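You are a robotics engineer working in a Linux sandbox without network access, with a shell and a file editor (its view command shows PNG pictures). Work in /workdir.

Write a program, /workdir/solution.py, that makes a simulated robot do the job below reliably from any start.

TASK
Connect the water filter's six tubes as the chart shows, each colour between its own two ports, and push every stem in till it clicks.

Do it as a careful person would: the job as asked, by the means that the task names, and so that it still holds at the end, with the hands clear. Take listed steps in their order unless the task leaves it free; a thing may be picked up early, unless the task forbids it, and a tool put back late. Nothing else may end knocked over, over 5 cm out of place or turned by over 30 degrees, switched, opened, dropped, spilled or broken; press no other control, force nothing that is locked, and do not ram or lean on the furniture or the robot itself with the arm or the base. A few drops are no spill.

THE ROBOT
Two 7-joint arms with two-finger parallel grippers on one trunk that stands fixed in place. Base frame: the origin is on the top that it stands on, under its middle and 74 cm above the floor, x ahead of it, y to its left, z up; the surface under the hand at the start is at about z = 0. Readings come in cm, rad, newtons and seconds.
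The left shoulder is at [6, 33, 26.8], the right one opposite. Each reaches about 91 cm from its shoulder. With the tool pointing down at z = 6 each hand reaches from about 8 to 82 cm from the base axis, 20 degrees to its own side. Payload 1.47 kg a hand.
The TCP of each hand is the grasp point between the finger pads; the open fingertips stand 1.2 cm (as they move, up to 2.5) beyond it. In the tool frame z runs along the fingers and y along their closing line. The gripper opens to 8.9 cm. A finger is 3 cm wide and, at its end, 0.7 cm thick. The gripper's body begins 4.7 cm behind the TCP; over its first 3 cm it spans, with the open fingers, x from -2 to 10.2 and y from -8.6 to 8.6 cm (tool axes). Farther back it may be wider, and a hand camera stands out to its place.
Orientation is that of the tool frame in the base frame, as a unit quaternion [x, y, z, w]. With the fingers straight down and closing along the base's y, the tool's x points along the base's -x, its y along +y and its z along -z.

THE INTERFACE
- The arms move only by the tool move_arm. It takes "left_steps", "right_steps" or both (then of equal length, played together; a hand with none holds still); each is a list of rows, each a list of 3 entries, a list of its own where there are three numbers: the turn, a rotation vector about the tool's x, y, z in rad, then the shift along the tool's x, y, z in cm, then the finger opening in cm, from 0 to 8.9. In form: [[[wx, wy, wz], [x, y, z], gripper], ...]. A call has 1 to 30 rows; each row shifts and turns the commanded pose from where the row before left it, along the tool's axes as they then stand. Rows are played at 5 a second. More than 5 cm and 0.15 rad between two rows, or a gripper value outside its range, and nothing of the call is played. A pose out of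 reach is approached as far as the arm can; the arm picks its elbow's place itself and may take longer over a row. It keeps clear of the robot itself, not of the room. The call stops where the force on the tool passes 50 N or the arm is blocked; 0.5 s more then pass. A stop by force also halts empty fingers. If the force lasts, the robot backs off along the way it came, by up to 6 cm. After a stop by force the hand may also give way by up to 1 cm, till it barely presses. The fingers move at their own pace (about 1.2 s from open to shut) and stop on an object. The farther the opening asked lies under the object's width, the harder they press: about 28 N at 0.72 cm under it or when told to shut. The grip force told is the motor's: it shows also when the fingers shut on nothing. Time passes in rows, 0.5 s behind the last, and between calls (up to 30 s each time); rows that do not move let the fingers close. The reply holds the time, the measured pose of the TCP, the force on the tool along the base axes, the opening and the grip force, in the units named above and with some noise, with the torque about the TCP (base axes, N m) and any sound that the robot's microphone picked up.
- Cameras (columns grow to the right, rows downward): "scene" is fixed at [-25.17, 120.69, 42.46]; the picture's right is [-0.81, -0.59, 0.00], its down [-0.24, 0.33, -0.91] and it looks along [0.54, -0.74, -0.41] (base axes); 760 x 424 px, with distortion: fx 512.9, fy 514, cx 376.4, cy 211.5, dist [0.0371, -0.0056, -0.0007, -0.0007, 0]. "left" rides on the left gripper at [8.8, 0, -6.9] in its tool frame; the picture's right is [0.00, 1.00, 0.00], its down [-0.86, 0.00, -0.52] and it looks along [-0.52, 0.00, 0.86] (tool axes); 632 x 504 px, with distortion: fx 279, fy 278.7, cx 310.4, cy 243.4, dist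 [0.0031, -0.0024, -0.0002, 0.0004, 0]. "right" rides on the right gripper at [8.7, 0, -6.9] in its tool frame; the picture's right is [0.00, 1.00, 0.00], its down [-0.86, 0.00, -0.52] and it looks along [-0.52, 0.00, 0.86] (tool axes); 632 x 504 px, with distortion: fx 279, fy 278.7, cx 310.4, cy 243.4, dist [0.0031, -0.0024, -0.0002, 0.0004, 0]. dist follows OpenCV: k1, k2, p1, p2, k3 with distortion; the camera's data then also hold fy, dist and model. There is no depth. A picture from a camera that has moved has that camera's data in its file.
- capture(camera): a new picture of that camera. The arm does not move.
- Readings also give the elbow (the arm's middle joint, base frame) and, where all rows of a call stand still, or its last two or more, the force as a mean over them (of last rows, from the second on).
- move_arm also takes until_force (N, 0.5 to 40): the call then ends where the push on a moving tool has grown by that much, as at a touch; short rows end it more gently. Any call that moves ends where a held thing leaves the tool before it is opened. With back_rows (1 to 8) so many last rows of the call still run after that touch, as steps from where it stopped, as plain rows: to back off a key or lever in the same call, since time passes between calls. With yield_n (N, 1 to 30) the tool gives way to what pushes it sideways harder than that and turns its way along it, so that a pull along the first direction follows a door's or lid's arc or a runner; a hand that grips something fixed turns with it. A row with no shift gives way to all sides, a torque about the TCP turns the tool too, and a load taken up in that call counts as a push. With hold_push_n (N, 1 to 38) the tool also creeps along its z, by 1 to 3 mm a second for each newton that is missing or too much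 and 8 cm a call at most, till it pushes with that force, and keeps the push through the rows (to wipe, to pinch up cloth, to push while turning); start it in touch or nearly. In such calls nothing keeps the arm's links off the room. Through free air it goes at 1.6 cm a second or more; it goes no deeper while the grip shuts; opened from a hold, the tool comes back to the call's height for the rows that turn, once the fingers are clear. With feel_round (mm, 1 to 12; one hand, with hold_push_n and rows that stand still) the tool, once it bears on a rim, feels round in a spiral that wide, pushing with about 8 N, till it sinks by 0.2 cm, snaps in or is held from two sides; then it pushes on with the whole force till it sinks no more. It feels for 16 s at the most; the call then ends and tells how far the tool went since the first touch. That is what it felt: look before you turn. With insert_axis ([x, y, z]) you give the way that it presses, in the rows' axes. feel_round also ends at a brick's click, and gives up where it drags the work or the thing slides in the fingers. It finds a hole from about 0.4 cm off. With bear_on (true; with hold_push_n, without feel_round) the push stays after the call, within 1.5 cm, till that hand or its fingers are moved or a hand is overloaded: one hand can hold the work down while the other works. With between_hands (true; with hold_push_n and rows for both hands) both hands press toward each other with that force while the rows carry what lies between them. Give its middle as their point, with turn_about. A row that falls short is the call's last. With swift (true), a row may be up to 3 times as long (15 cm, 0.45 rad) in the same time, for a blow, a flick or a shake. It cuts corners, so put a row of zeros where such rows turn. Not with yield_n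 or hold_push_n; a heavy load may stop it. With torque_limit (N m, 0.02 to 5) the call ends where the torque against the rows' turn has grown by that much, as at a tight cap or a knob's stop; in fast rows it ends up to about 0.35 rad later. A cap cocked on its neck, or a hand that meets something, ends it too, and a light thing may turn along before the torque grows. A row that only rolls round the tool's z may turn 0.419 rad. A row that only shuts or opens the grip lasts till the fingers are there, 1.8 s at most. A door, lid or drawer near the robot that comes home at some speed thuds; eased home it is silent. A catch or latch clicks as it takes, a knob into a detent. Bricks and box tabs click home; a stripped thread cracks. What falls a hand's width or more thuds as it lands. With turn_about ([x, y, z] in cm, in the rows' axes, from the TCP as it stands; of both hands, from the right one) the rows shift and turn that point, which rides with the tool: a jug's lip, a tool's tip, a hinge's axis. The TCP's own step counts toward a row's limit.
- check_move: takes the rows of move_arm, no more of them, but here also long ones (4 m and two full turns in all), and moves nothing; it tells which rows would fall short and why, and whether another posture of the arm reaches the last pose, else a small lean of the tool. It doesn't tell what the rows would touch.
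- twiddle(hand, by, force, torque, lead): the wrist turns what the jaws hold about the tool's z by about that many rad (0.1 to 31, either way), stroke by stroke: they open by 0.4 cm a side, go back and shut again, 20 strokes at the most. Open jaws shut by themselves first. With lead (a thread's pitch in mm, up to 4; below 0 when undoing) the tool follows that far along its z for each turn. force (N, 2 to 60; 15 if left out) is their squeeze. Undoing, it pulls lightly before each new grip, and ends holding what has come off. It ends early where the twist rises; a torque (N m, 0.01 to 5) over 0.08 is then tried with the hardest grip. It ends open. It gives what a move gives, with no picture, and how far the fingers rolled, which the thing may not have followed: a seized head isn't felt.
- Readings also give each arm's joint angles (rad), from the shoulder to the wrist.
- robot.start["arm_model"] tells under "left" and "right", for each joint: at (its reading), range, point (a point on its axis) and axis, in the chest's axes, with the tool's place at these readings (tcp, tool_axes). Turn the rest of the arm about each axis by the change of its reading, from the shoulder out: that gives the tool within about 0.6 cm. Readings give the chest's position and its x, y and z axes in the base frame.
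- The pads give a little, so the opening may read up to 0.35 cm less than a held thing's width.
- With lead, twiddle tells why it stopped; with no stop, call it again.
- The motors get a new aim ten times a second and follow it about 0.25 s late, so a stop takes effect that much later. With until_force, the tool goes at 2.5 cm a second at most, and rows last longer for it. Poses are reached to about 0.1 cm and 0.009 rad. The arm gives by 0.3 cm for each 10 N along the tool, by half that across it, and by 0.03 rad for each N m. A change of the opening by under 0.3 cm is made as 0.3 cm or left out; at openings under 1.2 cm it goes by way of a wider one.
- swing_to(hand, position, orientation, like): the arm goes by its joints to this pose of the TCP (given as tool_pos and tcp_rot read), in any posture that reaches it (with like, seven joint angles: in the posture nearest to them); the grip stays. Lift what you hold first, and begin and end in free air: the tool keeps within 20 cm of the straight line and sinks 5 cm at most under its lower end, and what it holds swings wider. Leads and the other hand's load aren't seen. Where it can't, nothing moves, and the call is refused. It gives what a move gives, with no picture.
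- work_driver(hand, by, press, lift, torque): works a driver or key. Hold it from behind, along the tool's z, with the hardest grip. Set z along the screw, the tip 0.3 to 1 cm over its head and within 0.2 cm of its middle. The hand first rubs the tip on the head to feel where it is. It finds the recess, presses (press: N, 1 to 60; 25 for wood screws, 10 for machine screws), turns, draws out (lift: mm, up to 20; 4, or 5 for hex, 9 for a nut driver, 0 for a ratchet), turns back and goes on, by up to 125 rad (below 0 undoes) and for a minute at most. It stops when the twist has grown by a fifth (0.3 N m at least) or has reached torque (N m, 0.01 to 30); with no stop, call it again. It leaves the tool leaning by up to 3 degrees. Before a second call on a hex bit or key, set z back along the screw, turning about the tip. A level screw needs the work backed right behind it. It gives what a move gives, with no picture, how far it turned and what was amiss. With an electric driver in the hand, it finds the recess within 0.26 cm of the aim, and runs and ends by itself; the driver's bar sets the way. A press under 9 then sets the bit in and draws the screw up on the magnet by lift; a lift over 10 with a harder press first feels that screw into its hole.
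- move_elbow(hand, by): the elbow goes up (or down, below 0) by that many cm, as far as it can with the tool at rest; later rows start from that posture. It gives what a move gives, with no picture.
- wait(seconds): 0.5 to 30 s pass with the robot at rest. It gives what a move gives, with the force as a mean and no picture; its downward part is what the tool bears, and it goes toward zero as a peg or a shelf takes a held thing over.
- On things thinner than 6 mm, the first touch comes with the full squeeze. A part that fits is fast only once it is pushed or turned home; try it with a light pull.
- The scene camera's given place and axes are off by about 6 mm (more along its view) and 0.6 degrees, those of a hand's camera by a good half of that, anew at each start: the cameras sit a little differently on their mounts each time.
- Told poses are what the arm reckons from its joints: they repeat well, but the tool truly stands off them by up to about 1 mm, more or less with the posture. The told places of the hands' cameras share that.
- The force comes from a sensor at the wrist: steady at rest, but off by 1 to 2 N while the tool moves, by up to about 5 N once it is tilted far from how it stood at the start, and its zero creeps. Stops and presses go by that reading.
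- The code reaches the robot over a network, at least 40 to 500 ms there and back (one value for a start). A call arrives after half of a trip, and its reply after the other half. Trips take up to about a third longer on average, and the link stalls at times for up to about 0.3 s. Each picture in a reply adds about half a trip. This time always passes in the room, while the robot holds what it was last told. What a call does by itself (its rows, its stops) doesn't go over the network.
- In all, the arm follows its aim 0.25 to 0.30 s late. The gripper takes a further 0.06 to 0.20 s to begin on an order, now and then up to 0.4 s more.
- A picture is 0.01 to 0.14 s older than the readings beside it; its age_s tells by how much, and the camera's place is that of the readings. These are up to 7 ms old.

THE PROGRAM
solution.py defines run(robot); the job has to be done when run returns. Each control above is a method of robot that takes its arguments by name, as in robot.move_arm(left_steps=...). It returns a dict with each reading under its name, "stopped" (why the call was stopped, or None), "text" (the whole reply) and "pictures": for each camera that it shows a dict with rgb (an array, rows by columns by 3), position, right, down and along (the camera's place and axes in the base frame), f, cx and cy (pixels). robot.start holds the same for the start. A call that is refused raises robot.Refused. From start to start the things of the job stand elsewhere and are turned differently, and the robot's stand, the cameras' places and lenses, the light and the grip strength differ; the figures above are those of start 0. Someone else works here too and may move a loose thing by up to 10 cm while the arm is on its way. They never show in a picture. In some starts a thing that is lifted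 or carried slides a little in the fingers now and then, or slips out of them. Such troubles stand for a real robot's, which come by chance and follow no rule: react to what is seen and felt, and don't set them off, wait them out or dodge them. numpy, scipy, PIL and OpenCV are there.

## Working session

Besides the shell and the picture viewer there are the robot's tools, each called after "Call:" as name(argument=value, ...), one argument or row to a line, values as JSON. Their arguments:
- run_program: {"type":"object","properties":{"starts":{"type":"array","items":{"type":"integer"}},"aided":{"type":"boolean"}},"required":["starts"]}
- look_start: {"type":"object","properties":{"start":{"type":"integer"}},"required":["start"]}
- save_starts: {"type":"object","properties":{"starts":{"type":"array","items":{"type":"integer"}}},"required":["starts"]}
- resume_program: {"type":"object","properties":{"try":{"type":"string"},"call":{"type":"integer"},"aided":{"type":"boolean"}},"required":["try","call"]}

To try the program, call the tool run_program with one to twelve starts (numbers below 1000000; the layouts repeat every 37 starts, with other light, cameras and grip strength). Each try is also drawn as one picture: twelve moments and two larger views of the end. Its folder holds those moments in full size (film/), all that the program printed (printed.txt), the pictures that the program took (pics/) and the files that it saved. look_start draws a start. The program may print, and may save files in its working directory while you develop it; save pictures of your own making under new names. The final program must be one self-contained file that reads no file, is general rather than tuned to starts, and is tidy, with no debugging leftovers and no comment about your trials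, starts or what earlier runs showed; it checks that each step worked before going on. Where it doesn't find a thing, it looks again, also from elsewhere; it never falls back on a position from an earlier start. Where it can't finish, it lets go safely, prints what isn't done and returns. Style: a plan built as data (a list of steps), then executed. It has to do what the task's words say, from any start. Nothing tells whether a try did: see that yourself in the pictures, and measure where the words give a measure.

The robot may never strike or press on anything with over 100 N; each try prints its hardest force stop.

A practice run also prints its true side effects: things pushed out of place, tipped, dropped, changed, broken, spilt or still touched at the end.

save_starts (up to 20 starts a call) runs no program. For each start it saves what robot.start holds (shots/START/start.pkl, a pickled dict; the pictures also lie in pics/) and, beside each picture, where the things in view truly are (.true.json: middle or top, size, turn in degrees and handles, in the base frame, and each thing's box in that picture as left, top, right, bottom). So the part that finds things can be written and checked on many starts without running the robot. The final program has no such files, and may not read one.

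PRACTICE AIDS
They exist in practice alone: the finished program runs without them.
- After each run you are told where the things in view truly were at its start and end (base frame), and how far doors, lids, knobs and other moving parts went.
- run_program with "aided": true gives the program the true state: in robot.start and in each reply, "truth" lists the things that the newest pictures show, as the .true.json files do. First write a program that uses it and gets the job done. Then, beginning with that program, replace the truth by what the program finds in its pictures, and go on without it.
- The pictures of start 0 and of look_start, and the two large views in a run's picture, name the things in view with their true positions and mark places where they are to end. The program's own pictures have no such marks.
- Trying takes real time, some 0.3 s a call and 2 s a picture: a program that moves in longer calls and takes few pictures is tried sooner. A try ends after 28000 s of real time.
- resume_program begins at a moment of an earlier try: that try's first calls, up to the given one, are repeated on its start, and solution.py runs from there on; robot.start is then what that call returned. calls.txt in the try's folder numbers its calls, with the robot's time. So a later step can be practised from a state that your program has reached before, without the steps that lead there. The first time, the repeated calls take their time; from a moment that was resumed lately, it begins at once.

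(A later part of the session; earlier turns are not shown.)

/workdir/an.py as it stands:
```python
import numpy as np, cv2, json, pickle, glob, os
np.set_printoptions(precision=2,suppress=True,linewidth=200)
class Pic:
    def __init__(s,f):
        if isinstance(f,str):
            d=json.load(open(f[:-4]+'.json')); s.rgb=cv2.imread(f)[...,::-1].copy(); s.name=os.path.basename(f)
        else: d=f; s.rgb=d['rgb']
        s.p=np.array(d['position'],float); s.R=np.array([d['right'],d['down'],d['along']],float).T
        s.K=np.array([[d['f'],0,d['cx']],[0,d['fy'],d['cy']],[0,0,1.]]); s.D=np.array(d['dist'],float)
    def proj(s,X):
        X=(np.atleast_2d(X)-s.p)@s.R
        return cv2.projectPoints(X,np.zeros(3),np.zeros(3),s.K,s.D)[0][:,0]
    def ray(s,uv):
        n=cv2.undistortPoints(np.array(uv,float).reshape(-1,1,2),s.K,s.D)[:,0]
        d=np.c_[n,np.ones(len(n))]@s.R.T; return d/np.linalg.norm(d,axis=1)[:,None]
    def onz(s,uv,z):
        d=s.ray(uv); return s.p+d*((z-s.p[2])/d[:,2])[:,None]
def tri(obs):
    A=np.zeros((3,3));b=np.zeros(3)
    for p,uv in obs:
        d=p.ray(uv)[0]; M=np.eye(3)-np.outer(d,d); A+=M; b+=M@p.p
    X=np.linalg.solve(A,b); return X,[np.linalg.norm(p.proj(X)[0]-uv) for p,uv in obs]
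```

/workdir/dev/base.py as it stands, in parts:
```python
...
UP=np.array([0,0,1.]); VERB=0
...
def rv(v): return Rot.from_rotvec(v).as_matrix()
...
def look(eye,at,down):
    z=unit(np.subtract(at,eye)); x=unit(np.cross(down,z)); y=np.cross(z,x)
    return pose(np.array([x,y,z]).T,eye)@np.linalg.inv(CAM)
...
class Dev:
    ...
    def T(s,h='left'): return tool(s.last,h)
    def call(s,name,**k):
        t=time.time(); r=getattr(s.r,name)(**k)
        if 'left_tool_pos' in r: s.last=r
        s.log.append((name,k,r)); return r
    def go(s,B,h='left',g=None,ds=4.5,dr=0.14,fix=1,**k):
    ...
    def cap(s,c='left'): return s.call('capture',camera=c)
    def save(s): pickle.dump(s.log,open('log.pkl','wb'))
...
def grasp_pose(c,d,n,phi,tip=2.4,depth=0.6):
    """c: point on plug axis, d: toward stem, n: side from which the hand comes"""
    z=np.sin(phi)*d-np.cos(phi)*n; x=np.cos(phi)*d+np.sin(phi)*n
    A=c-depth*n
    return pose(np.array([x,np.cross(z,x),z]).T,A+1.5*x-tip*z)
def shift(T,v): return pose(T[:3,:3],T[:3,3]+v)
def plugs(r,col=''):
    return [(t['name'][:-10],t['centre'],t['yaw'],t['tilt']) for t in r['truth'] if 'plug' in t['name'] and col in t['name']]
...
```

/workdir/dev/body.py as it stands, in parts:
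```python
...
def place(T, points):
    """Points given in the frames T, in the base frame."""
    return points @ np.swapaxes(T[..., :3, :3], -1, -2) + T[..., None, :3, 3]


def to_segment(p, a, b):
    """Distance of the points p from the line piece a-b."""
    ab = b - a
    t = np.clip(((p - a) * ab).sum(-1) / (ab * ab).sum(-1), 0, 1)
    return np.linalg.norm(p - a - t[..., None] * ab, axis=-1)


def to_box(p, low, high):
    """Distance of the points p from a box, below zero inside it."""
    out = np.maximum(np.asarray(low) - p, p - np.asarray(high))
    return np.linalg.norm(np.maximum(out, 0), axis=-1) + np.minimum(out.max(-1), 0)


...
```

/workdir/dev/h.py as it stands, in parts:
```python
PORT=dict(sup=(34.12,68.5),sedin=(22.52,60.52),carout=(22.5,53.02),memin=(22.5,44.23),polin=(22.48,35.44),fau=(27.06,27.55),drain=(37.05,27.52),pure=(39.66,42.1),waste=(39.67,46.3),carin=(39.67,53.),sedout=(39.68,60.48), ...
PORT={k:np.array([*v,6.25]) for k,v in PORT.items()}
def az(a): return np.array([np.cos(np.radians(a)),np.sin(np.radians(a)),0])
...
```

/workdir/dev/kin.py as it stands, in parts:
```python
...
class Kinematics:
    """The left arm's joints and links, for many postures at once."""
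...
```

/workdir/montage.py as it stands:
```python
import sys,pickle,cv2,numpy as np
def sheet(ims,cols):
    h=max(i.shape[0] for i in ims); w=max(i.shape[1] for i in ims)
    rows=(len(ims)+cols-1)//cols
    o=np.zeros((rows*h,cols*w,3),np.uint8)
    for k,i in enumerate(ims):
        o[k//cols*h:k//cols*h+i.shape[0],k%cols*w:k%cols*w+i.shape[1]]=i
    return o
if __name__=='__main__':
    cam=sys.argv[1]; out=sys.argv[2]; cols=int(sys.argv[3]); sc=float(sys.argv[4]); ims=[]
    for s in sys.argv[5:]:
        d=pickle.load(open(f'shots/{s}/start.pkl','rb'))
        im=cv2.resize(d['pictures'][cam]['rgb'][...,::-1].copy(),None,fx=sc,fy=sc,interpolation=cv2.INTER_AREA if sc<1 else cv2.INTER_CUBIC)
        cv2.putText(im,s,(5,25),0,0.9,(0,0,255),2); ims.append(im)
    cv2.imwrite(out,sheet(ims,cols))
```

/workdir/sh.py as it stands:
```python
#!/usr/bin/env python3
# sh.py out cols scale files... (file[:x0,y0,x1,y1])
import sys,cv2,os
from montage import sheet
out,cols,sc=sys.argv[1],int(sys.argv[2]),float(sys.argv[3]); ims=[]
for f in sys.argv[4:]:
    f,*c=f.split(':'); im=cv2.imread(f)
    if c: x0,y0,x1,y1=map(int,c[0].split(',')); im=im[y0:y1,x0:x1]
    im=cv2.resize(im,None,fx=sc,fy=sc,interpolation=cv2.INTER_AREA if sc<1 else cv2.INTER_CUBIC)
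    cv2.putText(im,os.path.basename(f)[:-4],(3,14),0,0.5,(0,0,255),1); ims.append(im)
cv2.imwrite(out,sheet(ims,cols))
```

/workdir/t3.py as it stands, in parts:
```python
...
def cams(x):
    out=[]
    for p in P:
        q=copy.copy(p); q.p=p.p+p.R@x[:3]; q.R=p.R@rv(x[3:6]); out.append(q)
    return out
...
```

```bash
cd /workdir; cat > dev/e7.py <<'E'
def run(robot):
    d=Dev(robot); K=Kinematics(robot.start); phi=np.radians(55); d.g['left']=0
    try:
        I=grasp_pose(PORT['sup']+[0.1,0,3.3],-UP,az(100),phi,tip=2.5,depth=0.5)
        I[:2,3]=[33.8,70.6]
        n=az(100); y=I[:3,1]; ax=I[:3,:3].T@-UP
        Z=[[0,0,0],[0,0,0],0]
        for a,b in [(a,0) for a in (-.45,-.3,-.2,-.15,-.1,-.05,0,.05,.1,.15,.2,.3,.45)]+[(0,b) for b in (-.3,-.2,-.15,-.1,-.05,0.05,.1,.15,.2,.3)]:
            J=shift(I,a*n+b*y)
            d.go(J,fix=0); d.go(J,fix=0); r=d.call('wait',seconds=0.5); f0=np.array(r['left_mean force']); p0=d.T()[:3,3]
            r=d.call('move_arm',left_steps=[[[0,0,0],(ax*0.04).tolist(),0]]*25,until_force=2)
            st=bool(r['stopped']); r=d.call('wait',seconds=0.5); f=np.array(r['left_mean force'])-f0; p=d.T()[:3,3]
            print('%.2f %.2f | start %.2f %.2f end %.2f %.2f z %.2f | F n %.2f y %.2f z %.2f'%(a,b,(p0-I[:3,3])@n,(p0-I[:3,3])@y,(p-I[:3,3])@n,(p-I[:3,3])@y,p[2],f@n,f@y,f[2]),st,r.get('heard'),plugs(r,'black')[0][1:])
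            d.call('move_arm',left_steps=[[[0,0,0],(-ax*(J[2,3]-p[2])).tolist(),0]])
    finally:
        d.save()
E
cat dev/base.py dev/kin.py dev/h.py dev/e7.py > solution.py
```

```text
(no output)
```

Call:
resume_program(
  try="007_start0",
  call=22,
  aided=true,
)

```text
start 0: the program ran to its end; ended at 218 s after 138 calls; force stops 0; side effects: ro black a is still touched; picture: runs/009_start0/film.png
truly, at the start (base frame, cm): red tube middle [19.7, 83.1, 0.4]; red stem plug middle [7.2, 85.2, 0.7], turned 80.0 degrees; red stem plug middle [32.3, 81.0, 0.7], turned 80.0 degrees; yellow tube middle [31.5, 7.1, 0.5]; yellow stem plug middle [20.8, 7.0, 0.7], turned 90.0 degrees; yellow stem plug middle [42.2, 7.1, 0.7], turned 90.0 degrees; green tube middle [30.4, 84.6, 0.5]; green stem plug middle [19.8, 84.1, 0.7], turned 93.0 degrees; green stem plug middle [41.1, 85.2, 0.7], turned 93.0 degrees; blue tube middle [39.8, 19.1, 0.4]; blue stem plug middle [25.1, 18.5, 0.7], turned 92.0 degrees; blue stem plug middle [54.4, 19.6, 0.7], turned 92.0 degrees; black tube middle [32.7, 77.4, 0.4]; black stem plug middle [18.3, 80.4, 0.7], turned 79.0 degrees; black stem plug middle [47.1, 74.5, 0.7], turned 79.0 degrees; white tube middle [22.5, 15.8, 0.4]
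truly, at the end (base frame, cm): red tube middle [19.7, 83.1, 0.4]; red stem plug middle [7.2, 85.2, 0.7], turned 80.0 degrees; red stem plug middle [32.3, 81.0, 0.7], turned 80.0 degrees; yellow tube middle [31.5, 7.1, 0.5]; yellow stem plug middle [20.8, 7.0, 0.7], turned 90.0 degrees; yellow stem plug middle [42.2, 7.1, 0.7], turned 90.0 degrees; green tube middle [30.4, 84.6, 0.5]; green stem plug middle [19.8, 84.1, 0.7], turned 93.0 degrees; green stem plug middle [41.1, 85.2, 0.7], turned 93.0 degrees; blue tube middle [39.8, 19.1, 0.4]; blue stem plug middle [25.1, 18.5, 0.7], turned 92.0 degrees; black tube middle [36.7, 59.5, 14.4]; black stem plug middle [34.4, 68.6, 8.7], turned 9.0 degrees; black stem plug middle [39.9, 47.4, 9.2], turned 16.0 degrees; white tube middle [22.5, 15.8, 0.4]; white stem plug middle [10.0, 18.1, 0.7], turned 80.0 degrees
 True None ([34.2, 68.4, 8.3], 9.0, 1)
-0.20 0.00 | start -0.24 -0.01 end -0.22 0.03 z 10.03 | F n -0.17 y 0.23 z 0.56 True None ([34.2, 68.5, 8.0], 10.0, 1)
-0.15 0.00 | start -0.16 0.01 end -0.25 0.03 z 10.05 | F n -0.29 y 0.32 z -1.37 True None ([34.2, 68.5, 8.0], 10.0, 1)
-0.10 0.00 | start -0.08 -0.03 end -0.12 -0.01 z 10.36 | F n -0.49 y 0.41 z 0.52 True None ([34.1, 68.6, 8.3], 10.0, 1)
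-0.05 0.00 | start -0.12 -0.01 end -0.19 0.01 z 10.26 | F n -0.51 y 0.13 z -0.27 True None ([34.2, 68.5, 8.2], 10.0, 1)
0.00 0.00 | start -0.00 0.06 end -0.00 0.07 z 10.46 | F n -0.07 y -0.02 z 0.45 True None ([34.2, 68.7, 8.4], 10.0, 1)
0.05 0.00 | start 0.00 0.05 end 0.05 0.09 z 10.41 | F n -0.06 y 0.15 z 0.66 True None ([34.2, 68.7, 8.4], 9.0, 1)
0.10 0.00 | start 0.09 0.03 end 0.10 0.01 z 10.49 | F n -0.01 y 0.11 z 0.60 True None ([34.1, 68.8, 8.4], 10.0, 2)
0.15 0.00 | start 0.11 0.04 end 0.12 0.03 z 10.46 | F n -0.28 y -0.09 z 0.41 True None ([34.1, 68.8, 8.4], 9.0, 2)
0.20 0.00 | start 0.20 -0.02 end 0.19 -0.03 z 10.43 | F n -0.12 y -0.12 z 0.68 True None ([34.1, 68.9, 8.4], 10.0, 2)
0.30 0.00 | start 0.24 0.00 end 0.22 -0.00 z 10.48 | F n -0.12 y 0.04 z 0.54 True None ([34.1, 69.0, 8.4], 9.0, 2)
0.45 0.00 | start 0.51 0.03 end 0.44 0.06 z 10.45 | F n -0.03 y -0.01 z 0.47 True None ([34.1, 69.1, 8.4], 10.0, 2)
0.00 -0.30 | start -0.00 -0.33 end 0.02 -0.29 z 10.44 | F n -0.12 y 0.08 z 0.58 True None ([33.8, 68.7, 8.4], 10.0, 2)
0.00 -0.20 | start 0.00 -0.29 end 0.00 -0.29 z 10.45 | F n -0.06 y -0.01 z 0.32 True None ([33.8, 68.6, 8.4], 10.0, 2)
0.00 -0.15 | start 0.06 -0.22 end 0.05 -0.17 z 10.46 | F n -0.05 y 0.06 z 0.54 True None ([33.9, 68.7, 8.4], 10.0, 2)
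0.00 -0.10 | start 0.01 -0.03 end 0.02 -0.02 z 10.43 | F n 0.06 y 0.06 z 0.54 True None ([34.1, 68.7, 8.4], 9.0, 2)
0.00 -0.05 | start 0.04 -0.02 end -0.02 0.01 z 10.40 | F n -0.25 y -0.08 z 0.73 True None ([34.1, 68.7, 8.4], 10.0, 2)
0.00 0.05 | start -0.01 0.03 end -0.03 0.04 z 10.44 | F n -0.16 y 0.00 z 0.56 True None ([34.1, 68.7, 8.4], 9.0, 2)
0.00 0.10 | start 0.03 0.11 end 0.03 0.11 z 10.44 | F n -0.01 y 0.06 z 0.48 True None ([34.2, 68.8, 8.4], 10.0, 3)
0.00 0.15 | start -0.01 0.22 end -0.04 0.25 z 10.45 | F n -0.06 y -0.14 z 0.49 True None ([34.4, 68.7, 8.4], 10.0, 3)
0.00 0.20 | start -0.02 0.25 end 0.03 0.23 z 10.42 | F n -0.16 y -0.03 z 0.57 True None ([34.3, 68.8, 8.4], 9.0, 2)
0.00 0.30 | start -0.12 0.25 end -0.11 0.29 z 10.42 | F n -0.05 y 0.10 z 0.76 True None ([34.4, 68.6, 8.4], 9.0, 3)
```

```bash
cd /workdir; head -3 runs/009_start0/printed.txt | cut -c1-200; cat >> t3.py <<'E'
C=cams(s.x)
import pickle
def fix(p):
    q=copy.copy(p); q.p=p.p+p.R@s.x[:3]; q.R=p.R@rv(s.x[3:6]); return q
# plane sweep for height map along the cartridges
xs=np.arange(20,43,0.1); ys=np.arange(22,74,0.1); X,Y=np.meshgrid(xs,ys); best=np.full(X.shape,1e9); H=np.zeros(X.shape)
use=[C[i] for i in (0,1,2,9,10,11,12,13,14,15)]
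G=[cv2.cvtColor(p.rgb,cv2.COLOR_RGB2GRAY).astype(np.float32) for p in use]
for z in np.arange(0.5,7.6,0.1):
    V=[]
    for p,g in zip(use,G):
        uv=p.proj(np.c_[X.ravel(),Y.ravel(),np.full(X.size,z)]).reshape(*X.shape,2).astype(np.float32)
        v=cv2.remap(g,uv[...,0],uv[...,1],cv2.INTER_LINEAR); v=v-cv2.GaussianBlur(v,(0,0),6)
        v[(uv[...,1]>285)|(uv[...,1]<0)|(uv[...,0]<0)|(uv[...,0]>631)]=np.nan; V.append(v)
    V=np.array(V); m=np.nanmean(V,0); c=cv2.blur(np.nan_to_num(np.nanmean(np.abs(V-m),0)),(9,9))/(cv2.blur(np.nan_to_num(np.abs(m)),(9,9))+1)
    H[c<best]=z; best=np.minimum(best,c)
for y in (60.5,53,44.2,35.4): print(y,H[int((y-22)*10),40:190:10], H[int((y-22)*10)-20:int((y-22)*10)+21:5,100])
p=fix(Pic('runs/003_start0/pics/016_left.png'))
print('cart ends',p.onz([(263,30+195/3),(263,30+748/3),(312+190/3,30+207/3),(312+170/3,30+738/3)],4.6))
print('widths',p.onz([(675/3,30+480/3),(905/3,30+480/3),(312+82/3,30+480/3),(312+268/3,30+480/3)],3.6))
print('board',p.onz([(23,548-504),(601,548-504),(550,817-504),(72,815-504)],1.1))
p=fix(Pic('runs/004_start0/pics/010_left.png'))
S=40; xs=np.arange(16.5,24,1/S); ys=np.arange(82.5,85.7,1/S); X,Y=np.meshgrid(xs,ys)
uv=p.proj(np.c_[X.ravel(),Y.ravel(),np.full(X.size,.7)]).reshape(*X.shape,2).astype(np.float32)
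im=cv2.resize(cv2.remap(p.rgb[...,::-1],uv[...,0],uv[...,1],cv2.INTER_CUBIC),None,fx=2,fy=2)
for x in range(17,24): cv2.line(im,(int((x-16.5)*80),0),(int((x-16.5)*80),20),(255,0,0)); cv2.putText(im,str(x),(int((x-16.5)*80),30),0,.4,(255,0,0))
a=cv2.resize(cv2.imread('runs/007_start0/pics/023_left.png')[140:380,230:390],None,fx=3,fy=3,interpolation=cv2.INTER_CUBIC)
b=cv2.resize(cv2.imread('runs/007_start0/pics/028_left.png')[140:380,230:390],None,fx=3,fy=3,interpolation=cv2.INTER_CUBIC)
from montage import sheet
cv2.imwrite('v/a.png',sheet([im,(255*(a/255)**.6).astype(np.uint8),(255*(b/255)**.6).astype(np.uint8)],3))
E
python3 t3.py 2>/dev/null | tail -18
```

```text
-0.45 0.00 | start -0.44 0.02 end -0.40 0.04 z 10.45 | F n 0.04 y 0.15 z 0.51 True None ([34.2, 68.3, 8.4], 10.0, 1)
-0.30 0.00 | start -0.33 -0.01 end -0.26 0.00 z 10.32 | F n 0.30 y -0.02 z 0.13 True None ([34.2, 68.4, 8.3], 9.0, 1)
-0.20 0.00 | start -0.24 -0.01 end -0.22 0.03 z 10.03 | F n -0.17 y 0.23 z 0.56 True None ([34.2, 68.5, 8.0], 10.0, 1)
sup [34.08 68.49  6.2 ]; sedin [22.51 60.52  6.22]; carout [22.49 52.98  6.26]; memin [22.5  44.22  6.26]; polin [22.48 35.44  6.21]; fau [27.08 27.6   6.32]; drain [37.05 27.54  6.21]; pure [39.65 42.11  6.23]; waste [39.65 46.32  6.22]; carin [39.65 53.    6.24]; sedout [39.66 60.48  6.21]; polout [39.65 35.44  6.24]; 
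0 10 [0.02 0.02] [0.12 0.06] | 1 8 [-0.14 -0.36] [0.09 0.15] | 2 10 [0.06 0.01] [0.1  0.11] | 3 10 [-0.    0.24] [0.09 0.17] | 4 6 [-0.06 -0.  ] [0.06 0.2 ] | 5 8 [ 0.21 -0.18] [0.1  0.09] | 6 8 [-0.06  0.39] [0.07 0.15] | 7 10 [-0.01 -0.1 ] [0.13 0.1 ] | 
60.5 [5.6 6.5 6.6 6.4 6.4 6.4 6.4 6.3 6.4 6.5 6.3 6.3 6.6 6.6 4.2] [5.7 6.4 6.4 6.4 6.4 6.3 6.3 6.1 5.4]
53 [5.2 6.6 6.6 6.4 6.4 6.5 6.4 6.4 6.4 6.4 6.3 6.3 6.6 6.6 4.9] [5.7 5.7 6.4 6.4 6.4 6.4 6.4 6.1 5.6]
44.2 [6.8 7.5 7.5 7.5 7.4 7.5 7.4 7.4 7.5 7.4 7.4 7.5 7.5 7.5 5.8] [6.7 6.9 7.4 7.4 7.4 7.4 7.4 6.9 6.9]
35.4 [6.  6.5 6.6 6.5 6.5 6.5 6.4 6.5 6.5 6.5 6.5 6.5 6.6 6.6 4. ] [5.8 5.9 6.3 6.4 6.4 6.4 6.4 5.7 5.8]
cart ends [[23.71 44.4   4.6 ]
 [38.75 43.88  4.6 ]
 [24.   53.11  4.6 ]
 [38.42 53.24  4.6 ]]
widths [[30.98 40.68  3.6 ]
 [30.97 47.32  3.6 ]
 [30.96 50.58  3.6 ]
 [30.96 55.92  3.6 ]]
board [[18.63 23.18  1.1 ]
 [18.69 72.94  1.1 ]
 [43.59 73.02  1.1 ]
 [43.54 23.06  1.1 ]]
```

View /workdir/v/a.png

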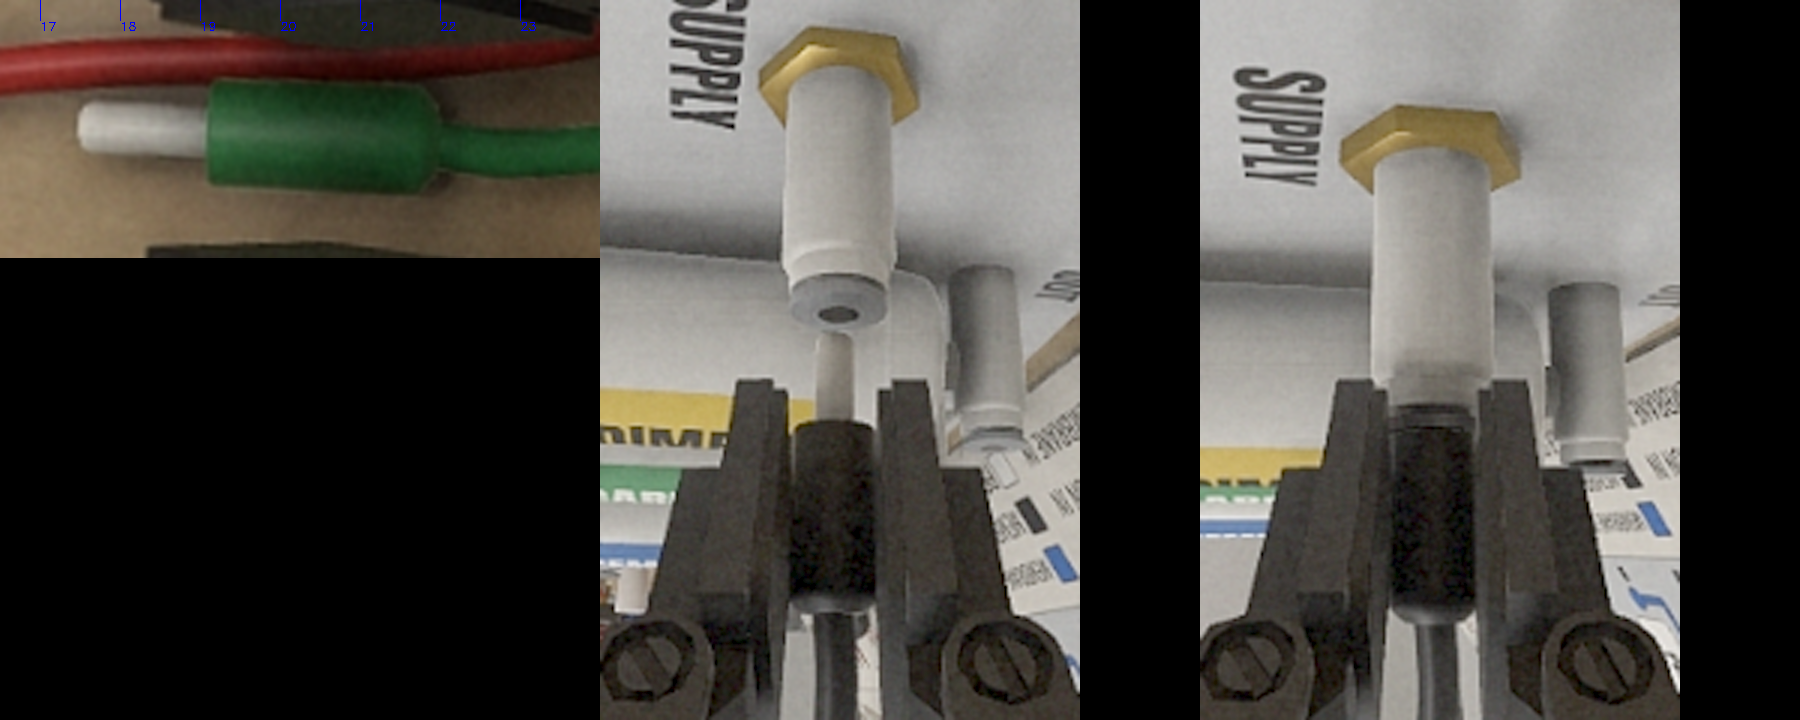

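```bash
cd /workdir; mkdir -p src; cat > src/a_head.py <<'E'
"""Connects the six tubes of the water filter with the left hand.

Lengths are in cm, angles in rad and forces in N. A pose is a 4 x 4 matrix in the base frame.
A plug's frame has its origin at the stem's tip and its z along the stem, outward.
"""
import cv2
import numpy as np
from scipy import ndimage
from scipy.optimize import least_squares
from scipy.spatial import cKDTree
from scipy.spatial.transform import Rotation as Rot

# The board's ports in its own frame: x toward the chart, y toward the supply.
PORTS = {
    "supply": (3.0, 20.5), "faucet": (-4.0, -20.5), "drain": (6.0, -20.5),
    "sediment in": (-8.6, 12.5), "sediment out": (8.6, 12.5),
    "carbon out": (-8.6, 5.0), "carbon in": (8.6, 5.0),
    "membrane in": (-8.6, -3.8), "membrane waste": (8.6, -1.7), "membrane pure": (8.6, -5.9),
    "polisher in": (-8.6, -12.6), "polisher out": (8.6, -12.6),
}
CARTRIDGES = [(12.5, 2.75), (5.0, 2.75), (-3.8, 3.25), (-12.6, 2.75)]  # y and radius
BOARD_HALF, BOARD_TOP, PORT_TOP, POST_RADIUS, BORE_RADIUS = (12.5, 25.0), 1.1, 6.25, 0.9, 0.345
STEM, PLUG, STEM_RADIUS, SLEEVE_RADIUS, TUBE_RADIUS = 1.6, 4.4, 0.32, 0.7, 0.32
LENGTHS = {"red": 22, "yellow": 18, "green": 18, "blue": 26, "black": 26, "white": 22}
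UP = np.array([0.0, 0.0, 1.0])


class Trouble(Exception):
    """A step did not work."""


# ---------------------------------------------------------------- geometry

def unit(v):
    v = np.asarray(v, float)
    return v / np.maximum(np.linalg.norm(v, axis=-1, keepdims=True), 1e-9)


def heading(angle):
    """The level direction at this angle from the base's x."""
    return np.stack([np.cos(angle), np.sin(angle), np.zeros_like(angle)], -1)


def rotation(vector):
    return Rot.from_rotvec(vector).as_matrix()


def pose(R, p):
    R, p = np.asarray(R, float), np.asarray(p, float)
    T = np.zeros(np.broadcast_shapes(R.shape[:-2], p.shape[:-1]) + (4, 4))
    T[..., :3, :3], T[..., :3, 3], T[..., 3, 3] = R, p, 1
    return T


def frame(origin, z, x):
    """The pose with this z and with its x as near to the given one as can be."""
    z = unit(z)
    y = unit(np.cross(z, x))
    return pose(np.stack(np.broadcast_arrays(np.cross(y, z), y, z), -1), origin)


def shifted(T, v):
    return pose(T[..., :3, :3], T[..., :3, 3] + v)


def place(T, points):
    """Points given in the frames T, in the base frame."""
    return points @ np.swapaxes(T[..., :3, :3], -1, -2) + T[..., None, :3, 3]


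def angle_between(a, b):
    return np.arccos(np.clip((unit(a) * unit(b)).sum(-1), -1, 1))


def across(direction):
    """Two directions square to the given one and to each other."""
    direction = np.asarray(direction, float)
    other = np.where(np.abs(direction[..., 2:]) < 0.9, UP, [1.0, 0.0, 0.0])
    first = unit(np.cross(direction, other))
    return first, np.cross(direction, first)


def to_segment(p, a, b):
    """Distance of the points p from the line piece a-b."""
    ab = b - a
    t = np.clip(((p - a) * ab).sum(-1) / (ab * ab).sum(-1), 0, 1)
    return np.linalg.norm(p - a - t[..., None] * ab, axis=-1)


def to_box(p, low, high):
    """Distance of the points p from a box, below zero inside it."""
    out = np.maximum(np.asarray(low) - p, p - np.asarray(high))
    return np.linalg.norm(np.maximum(out, 0), axis=-1) + np.minimum(out.max(-1), 0)


def resampled(line, step):
    """The same line with its points evenly spaced, about a step apart."""
    along = np.r_[0, np.cumsum(np.linalg.norm(np.diff(line, axis=0), axis=1))]
    at = np.linspace(0, along[-1], max(2, int(round(along[-1] / step)) + 1))
    return np.stack([np.interp(at, along, column) for column in line.T], 1)


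E
{ echo "# ---------------------------------------------------------------- the arm's build"; echo; cat dev/kin.py; cat <<'E'


FINGERTIP, FINGER_HALF, FINGER_BALLS = 2.5, 1.5, 28


def hand_balls(width):
    """Balls (x, y, z, radius) that fill the hand, in the tool frame, those of the fingers first."""
    w = width / 2
    tip = FINGERTIP - 1.3 * (width / 8.9) ** 3
    balls = []
    for side in (-1, 1):
        balls += [(x, side * (w + 0.35), tip - 0.3, 0.36) for x in (-1.2, -0.4, 0.4, 1.2)]
        balls += [(x, side * (w + 0.35), tip - 0.85, 0.36) for x in (-1.15, 1.15)]
        balls += [(x, side * (w + 0.65), tip - z, 0.68) for x in (-0.85, 0.85) for z in (1.6, 2.6, 3.8, 5.2)]
    for side in (-1, 1):
        balls += [(0, side * (w + 2.4), tip - 5.9, 1.0), (0, side * (0.75 * w + 4.7), tip - 7.4, 1.1)]
        balls += [(x, side * y, -5.8, 1.2) for x in (-1.5, 1.5) for y in (1.4, 4.1)]
        balls += [(0, side * 2.6, -7.8, 3.0), (0, side * 1.9, -10.5, 3.5), (0, side * 1.2, -13.2, 4.0)]
        balls += [(-4.7, side * 0.8, z, 1.4) for z in (-9.4, -11.3)]
    balls += [(9.4, 0, -8.5, 2.2), (7, 0, -10.4, 0.9), (5, 0, -11.8, 0.9)]
    balls += [(0, 0, -17.3, 4.4), (0, 0, -21, 4.7), (0, 0, -25, 5.2), (0, 0, -29.5, 5.6)]
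    return np.array(balls)


def arm_balls(points, axes):
    """Middles and radii of balls along the wrist and the forearm of each posture."""
    elbow, wrist, pivot = points[:, 3], points[:, 5], axes[:, 5]
    middles = [wrist - 4 * pivot, wrist + 4 * pivot] + [wrist + t * (elbow - wrist) for t in (0.25, 0.5, 0.75, 1)]
    return np.stack(middles, 1), np.array([6, 6, 8, 7.5, 7.5, 9])


E
} > src/b_kin.py
cat > src/c_view.py <<'E'
# ---------------------------------------------------------------- pictures

def camera_pose(picture):
    """Where the camera is told to be."""
    return pose(Rot.from_matrix(np.array([picture["right"], picture["down"], picture["along"]]).T).as_matrix(),
                picture["position"])


class View:
    """A picture with the place it was taken from."""

    def __init__(self, picture, width, correction):
        self.rgb = picture["rgb"].astype(np.float32)
        self.focus = np.array([picture["f"], picture["fy"]])
        self.centre = np.array([picture["cx"], picture["cy"]])
        self.dist = np.array(picture["dist"], float)
        self.told, self.width = camera_pose(picture), width
        self.correct(correction)

    def correct(self, correction):
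        self.pose = self.told @ correction
        self.eye = self.pose[:3, 3]

    def project(self, points):
        """Pixels and depths of points."""
        local = (points - self.eye) @ self.pose[:3, :3]
        depth = np.maximum(local[..., 2], 0.5)
        x, y = np.clip(local[..., 0] / depth, -2, 2), np.clip(local[..., 1] / depth, -2, 2)
        k1, k2, p1, p2, k3 = self.dist
        r2 = x * x + y * y
        radial = 1 + r2 * (k1 + r2 * (k2 + r2 * k3))
        bent = np.stack([x * radial + 2 * p1 * x * y + p2 * (r2 + 2 * x * x),
                         y * radial + p1 * (r2 + 2 * y * y) + 2 * p2 * x * y], -1)
        return bent * self.focus + self.centre, depth

    def rays(self, pixels):
        """Directions in which the pixels look."""
        matrix = np.array([[self.focus[0], 0, self.centre[0]], [0, self.focus[1], self.centre[1]], [0, 0, 1]])
        flat = cv2.undistortPoints(np.asarray(pixels, float).reshape(-1, 1, 2), matrix, self.dist)[:, 0]
        return unit(np.c_[flat, np.ones(len(flat))] @ self.pose[:3, :3].T).reshape(np.shape(pixels)[:-1] + (3,))


def sample(image, pixels):
    """The image's values at any array of pixels."""
    flat = np.asarray(pixels, np.float32).reshape(-1, 2)
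    padded = np.resize(flat, (-(-len(flat) // 1024), 1024, 2))
    values = cv2.remap(image, padded, None, cv2.INTER_LINEAR, borderMode=cv2.BORDER_REPLICATE)
    return values.reshape((-1,) + image.shape[2:])[:len(flat)].reshape(np.shape(pixels)[:-1] + image.shape[2:])


def level_grid(low, high, step, z):
    """Points on a level plane, as an array of x by y by 3."""
    x, y = np.meshgrid(np.arange(low[0], high[0] + step / 2, step), np.arange(low[1], high[1] + step / 2, step),
                       indexing="ij")
    return np.stack([x, y, np.full_like(x, z)], -1)


E
cat > dev/e8.py <<'E'
def run(robot):
    d=Dev(robot)
    def shot(eye,at,a):
        T=look(eye,at,[np.cos(np.radians(a)),np.sin(np.radians(a)),0]); d.go(T,fix=0); d.call('wait',seconds=0.5); d.cap()
    try:
        T=d.T('right'); d.go(pose(T[:3,:3],[T[0,3]-4,T[1,3],45]),'right',fix=0); d.go(pose(T[:3,:3],[30,-30,45]),'right',fix=0)
        d.g['left']=0
        T=d.T(); d.go(pose(T[:3,:3],[*T[:2,3],38]),fix=0)
        shot([32,72,42],[32,76,0],90)
        shot([24,80,38],[36,80,0],0)
        for eye,at,a in [([25,48,45],[37,48,6],0),([24,58,28],[34,55,6],0),([24,38,28],[34,41,6],0),([32,50,28],[31,60,6],70),([32,62,28],[31,50,6],-70),([32,46,28],[31,36,6],-90),([38,48,32],[27,48,6],-150)]:
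            shot(eye,at,a)
        shot([32,22,42],[32,16,0],-90)
        shot([24,14,38],[36,14,0],0)
    finally:
        d.save()
E
cat dev/base.py dev/e8.py > solution.py
```

```text
(no output)
```

Call:
run_program(
  starts=[1,3,20,31],
  aided=true,
)

```text
start 1: the program ran to its end; ended at 48 s after 36 calls; force stops 0; side effects: none; picture: runs/010_start1/film.png
truly, at the start (base frame, cm): red tube middle [30.5, 82.0, 0.4]; red stem plug middle [17.8, 81.9, 0.7], turned 90.0 degrees; red stem plug middle [43.2, 82.1, 0.7], turned 90.0 degrees; yellow tube middle [20.2, 11.8, 0.5]; yellow stem plug middle [30.5, 8.8, 0.7], turned 74.0 degrees; green tube middle [23.7, 86.7, 0.5]; green stem plug middle [13.1, 87.8, 0.7], turned 84.0 degrees; green stem plug middle [34.3, 85.6, 0.7], turned 84.0 degrees; blue tube middle [35.3, 19.5, 0.4]; blue stem plug middle [20.6, 19.0, 0.7], turned 92.0 degrees; blue stem plug middle [50.0, 19.9, 0.7], turned 92.0 degrees; black tube middle [28.8, 76.5, 0.4]; black stem plug middle [14.1, 76.1, 0.7], turned 92.0 degrees; black stem plug middle [43.4, 76.9, 0.7], turned 92.0 degrees; white tube middle [34.2, 10.7, 0.4]; white stem plug middle [21.9, 14.0, 0.7], turned 75.0 degrees
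truly, at the end (base frame, cm): red tube middle [30.5, 82.0, 0.4]; red stem plug middle [17.8, 81.9, 0.7], turned 90.0 degrees; red stem plug middle [43.2, 82.1, 0.7], turned 90.0 degrees; yellow tube middle [20.2, 11.8, 0.5]; yellow stem plug middle [9.9, 14.7, 0.7], turned 74.0 degrees; yellow stem plug middle [30.5, 8.8, 0.7], turned 74.0 degrees; green tube middle [23.7, 86.7, 0.5]; green stem plug middle [13.1, 87.8, 0.7], turned 84.0 degrees; green stem plug middle [34.3, 85.6, 0.7], turned 84.0 degrees; blue tube middle [35.3, 19.5, 0.4]; blue stem plug middle [20.6, 19.0, 0.7], turned 92.0 degrees; blue stem plug middle [50.0, 19.9, 0.7], turned 92.0 degrees; black tube middle [28.8, 76.5, 0.4]; black stem plug middle [14.1, 76.1, 0.7], turned 92.0 degrees; black stem plug middle [43.4, 76.9, 0.7], turned 92.0 degrees; white tube middle [34.2, 10.7, 0.4]

start 3: the program ran to its end; ended at 46 s after 36 calls; force stops 0; side effects: none; picture: runs/010_start3/film.png
truly, at the start (base frame, cm): red tube middle [25.0, 80.8, 0.9]; red stem plug middle [16.7, 71.1, 0.7], turned 140.0 degrees; red stem plug middle [33.4, 90.2, 0.9], turned 134.0 degrees; yellow tube middle [20.3, 17.5, 0.5]; yellow stem plug middle [31.0, 16.6, 0.7], turned 85.0 degrees; green tube middle [35.3, 86.3, 0.5]; green stem plug middle [24.8, 88.5, 0.7], turned 78.0 degrees; green stem plug middle [45.8, 84.1, 0.7], turned 78.0 degrees; blue tube middle [38.7, 18.4, 0.4]; blue stem plug middle [24.0, 18.7, 0.7], turned 89.0 degrees; blue stem plug middle [53.4, 18.1, 0.7], turned 89.0 degrees; black tube middle [31.7, 82.9, 0.8]; black stem plug middle [20.0, 91.7, 2.3], turned 52.0 degrees; black stem plug middle [43.2, 73.9, 0.7], turned 52.0 degrees;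 white tube middle [41.6, 13.0, 0.4]; white stem plug middle [28.9, 13.3, 0.7], turned 89.0 degrees
truly, at the end (base frame, cm): red tube middle [25.0, 80.8, 0.9]; red stem plug middle [16.7, 71.1, 0.7], turned 140.0 degrees; red stem plug middle [33.4, 90.2, 0.9], turned 134.0 degrees; yellow tube middle [20.3, 17.5, 0.5]; yellow stem plug middle [9.7, 18.4, 0.7], turned 85.0 degrees; yellow stem plug middle [31.0, 16.6, 0.7], turned 85.0 degrees; green tube middle [35.3, 86.3, 0.5]; green stem plug middle [24.8, 88.5, 0.7], turned 78.0 degrees; green stem plug middle [45.8, 84.1, 0.7], turned 78.0 degrees; blue tube middle [38.7, 18.4, 0.4]; blue stem plug middle [24.0, 18.7, 0.7], turned 89.0 degrees; blue stem plug middle [53.4, 18.1, 0.7], turned 89.0 degrees; black tube middle [31.7, 82.9, 0.8]; black stem plug middle [20.0, 91.7, 2.3], turned 52.0 degrees; black stem plug middle [43.2, 73.9, 0.7], turned 52.0 degrees; white tube middle [41.6, 13.0, 0.4]

start 20: the program ran to its end; ended at 47 s after 36 calls; force stops 0; side effects: none; picture: runs/010_start20/film.png
truly, at the start (base frame, cm): red tube middle [37.0, 83.1, 0.4]; red stem plug middle [24.5, 80.9, 0.7], turned 99.0 degrees; red stem plug middle [49.5, 85.4, 0.7], turned 100.0 degrees; yellow tube middle [23.4, 8.3, 0.5]; yellow stem plug middle [33.9, 6.2, 0.7], turned 79.0 degrees; green tube middle [24.6, 85.8, 0.5]; green stem plug middle [14.1, 83.7, 0.7], turned 101.0 degrees; green stem plug middle [35.1, 88.0, 0.7], turned 102.0 degrees; blue tube middle [28.9, 20.2, 0.4]; blue stem plug middle [14.2, 20.2, 0.7], turned 90.0 degrees; blue stem plug middle [43.6, 20.2, 0.7], turned 90.0 degrees; black tube middle [27.3, 77.9, 0.4]; black stem plug middle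 [12.7, 79.0, 0.7], turned 86.0 degrees; black stem plug middle [42.0, 76.8, 0.7], turned 86.0 degrees; white tube middle [24.8, 15.8, 0.4]; white stem plug middle [37.5, 15.1, 0.7], turned 87.0 degrees
truly, at the end (base frame, cm): red tube middle [37.0, 83.1, 0.4]; red stem plug middle [24.5, 80.9, 0.7], turned 99.0 degrees; red stem plug middle [49.5, 85.4, 0.7], turned 100.0 degrees; yellow tube middle [23.4, 8.3, 0.5]; yellow stem plug middle [12.9, 10.3, 0.7], turned 79.0 degrees; yellow stem plug middle [33.9, 6.2, 0.7], turned 79.0 degrees; green tube middle [24.6, 85.8, 0.5]; green stem plug middle [14.1, 83.7, 0.7], turned 101.0 degrees; green stem plug middle [35.1, 88.0, 0.7], turned 102.0 degrees; blue tube middle [28.9, 20.2, 0.4]; blue stem plug middle [14.2, 20.2, 0.7], turned 90.0 degrees; blue stem plug middle [43.6, 20.2, 0.7], turned 90.0 degrees; black tube middle [27.3, 77.9, 0.4]; black stem plug middle [12.7, 79.0, 0.7], turned 86.0 degrees; black stem plug middle [42.0, 76.8, 0.7], turned 86.0 degrees; white tube middle [24.8, 15.8, 0.4]

start 31: the program ran to its end; ended at 46 s after 36 calls; force stops 0; side effects: none; picture: runs/010_start31/film.png
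truly, at the start (base frame, cm): red tube middle [22.8, 82.0, 0.5]; red stem plug middle [10.1, 82.9, 0.7], turned 86.0 degrees; red stem plug middle [35.5, 81.0, 0.7], turned 87.0 degrees; yellow tube middle [31.2, 7.4, 0.5]; yellow stem plug middle [20.5, 7.3, 0.7], turned 90.0 degrees; yellow stem plug middle [41.9, 7.5, 0.7], turned 90.0 degrees; green tube middle [34.9, 77.0, 1.5]; green stem plug middle [31.4, 66.9, 1.9], turned -17.0 degrees; green stem plug middle [39.1, 86.8, 0.7], turned -11.0 degrees; blue tube middle [41.9, 21.6, 0.4]; blue stem plug middle [27.2, 21.0, 0.7], turned 94.0 degrees; blue stem plug middle [56.6, 21.4, 0.7], turned 89.0 degrees; black tube middle [26.4, 76.8, 0.4]; black stem plug middle [11.7, 76.8, 0.7], turned 90.0 degrees; black stem plug middle [41.1, 76.7, 0.7], turned 90.0 degrees; white tube middle [23.1, 12.2, 0.4]
truly, at the end (base frame, cm): red tube middle [22.8, 82.0, 0.5]; red stem plug middle [10.1, 82.9, 0.7], turned 86.0 degrees; red stem plug middle [35.5, 81.0, 0.7], turned 87.0 degrees; yellow tube middle [31.2, 7.4, 0.5]; yellow stem plug middle [20.5, 7.3, 0.7], turned 90.0 degrees; yellow stem plug middle [41.9, 7.5, 0.7], turned 90.0 degrees; green tube middle [34.9, 77.0, 1.5]; green stem plug middle [31.4, 66.9, 1.9], turned -17.0 degrees; green stem plug middle [39.1, 86.8, 0.7], turned -11.0 degrees; blue tube middle [41.9, 21.6, 0.4]; blue stem plug middle [27.2, 21.0, 0.7], turned 94.0 degrees; blue stem plug middle [56.6, 21.4, 0.7], turned 89.0 degrees; black tube middle [26.4, 76.8, 0.4]; black stem plug middle [11.7, 76.8, 0.7], turned 90.0 degrees; black stem plug middle [41.1, 76.7, 0.7], turned 90.0 degrees; white tube middle [23.1, 12.2, 0.4]
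```

```bash
cd /workdir; F=""; for s in 1 3 20 31; do P=($(ls runs/010_start$s/pics/*left.png)); F="$F ${P[1]}:0,0,632,440 ${P[3]}:0,0,632,440 ${P[10]}:0,0,632,440"; done; python3 sh.py v/a.png 3 1 $F
```

```text
(no output)
```

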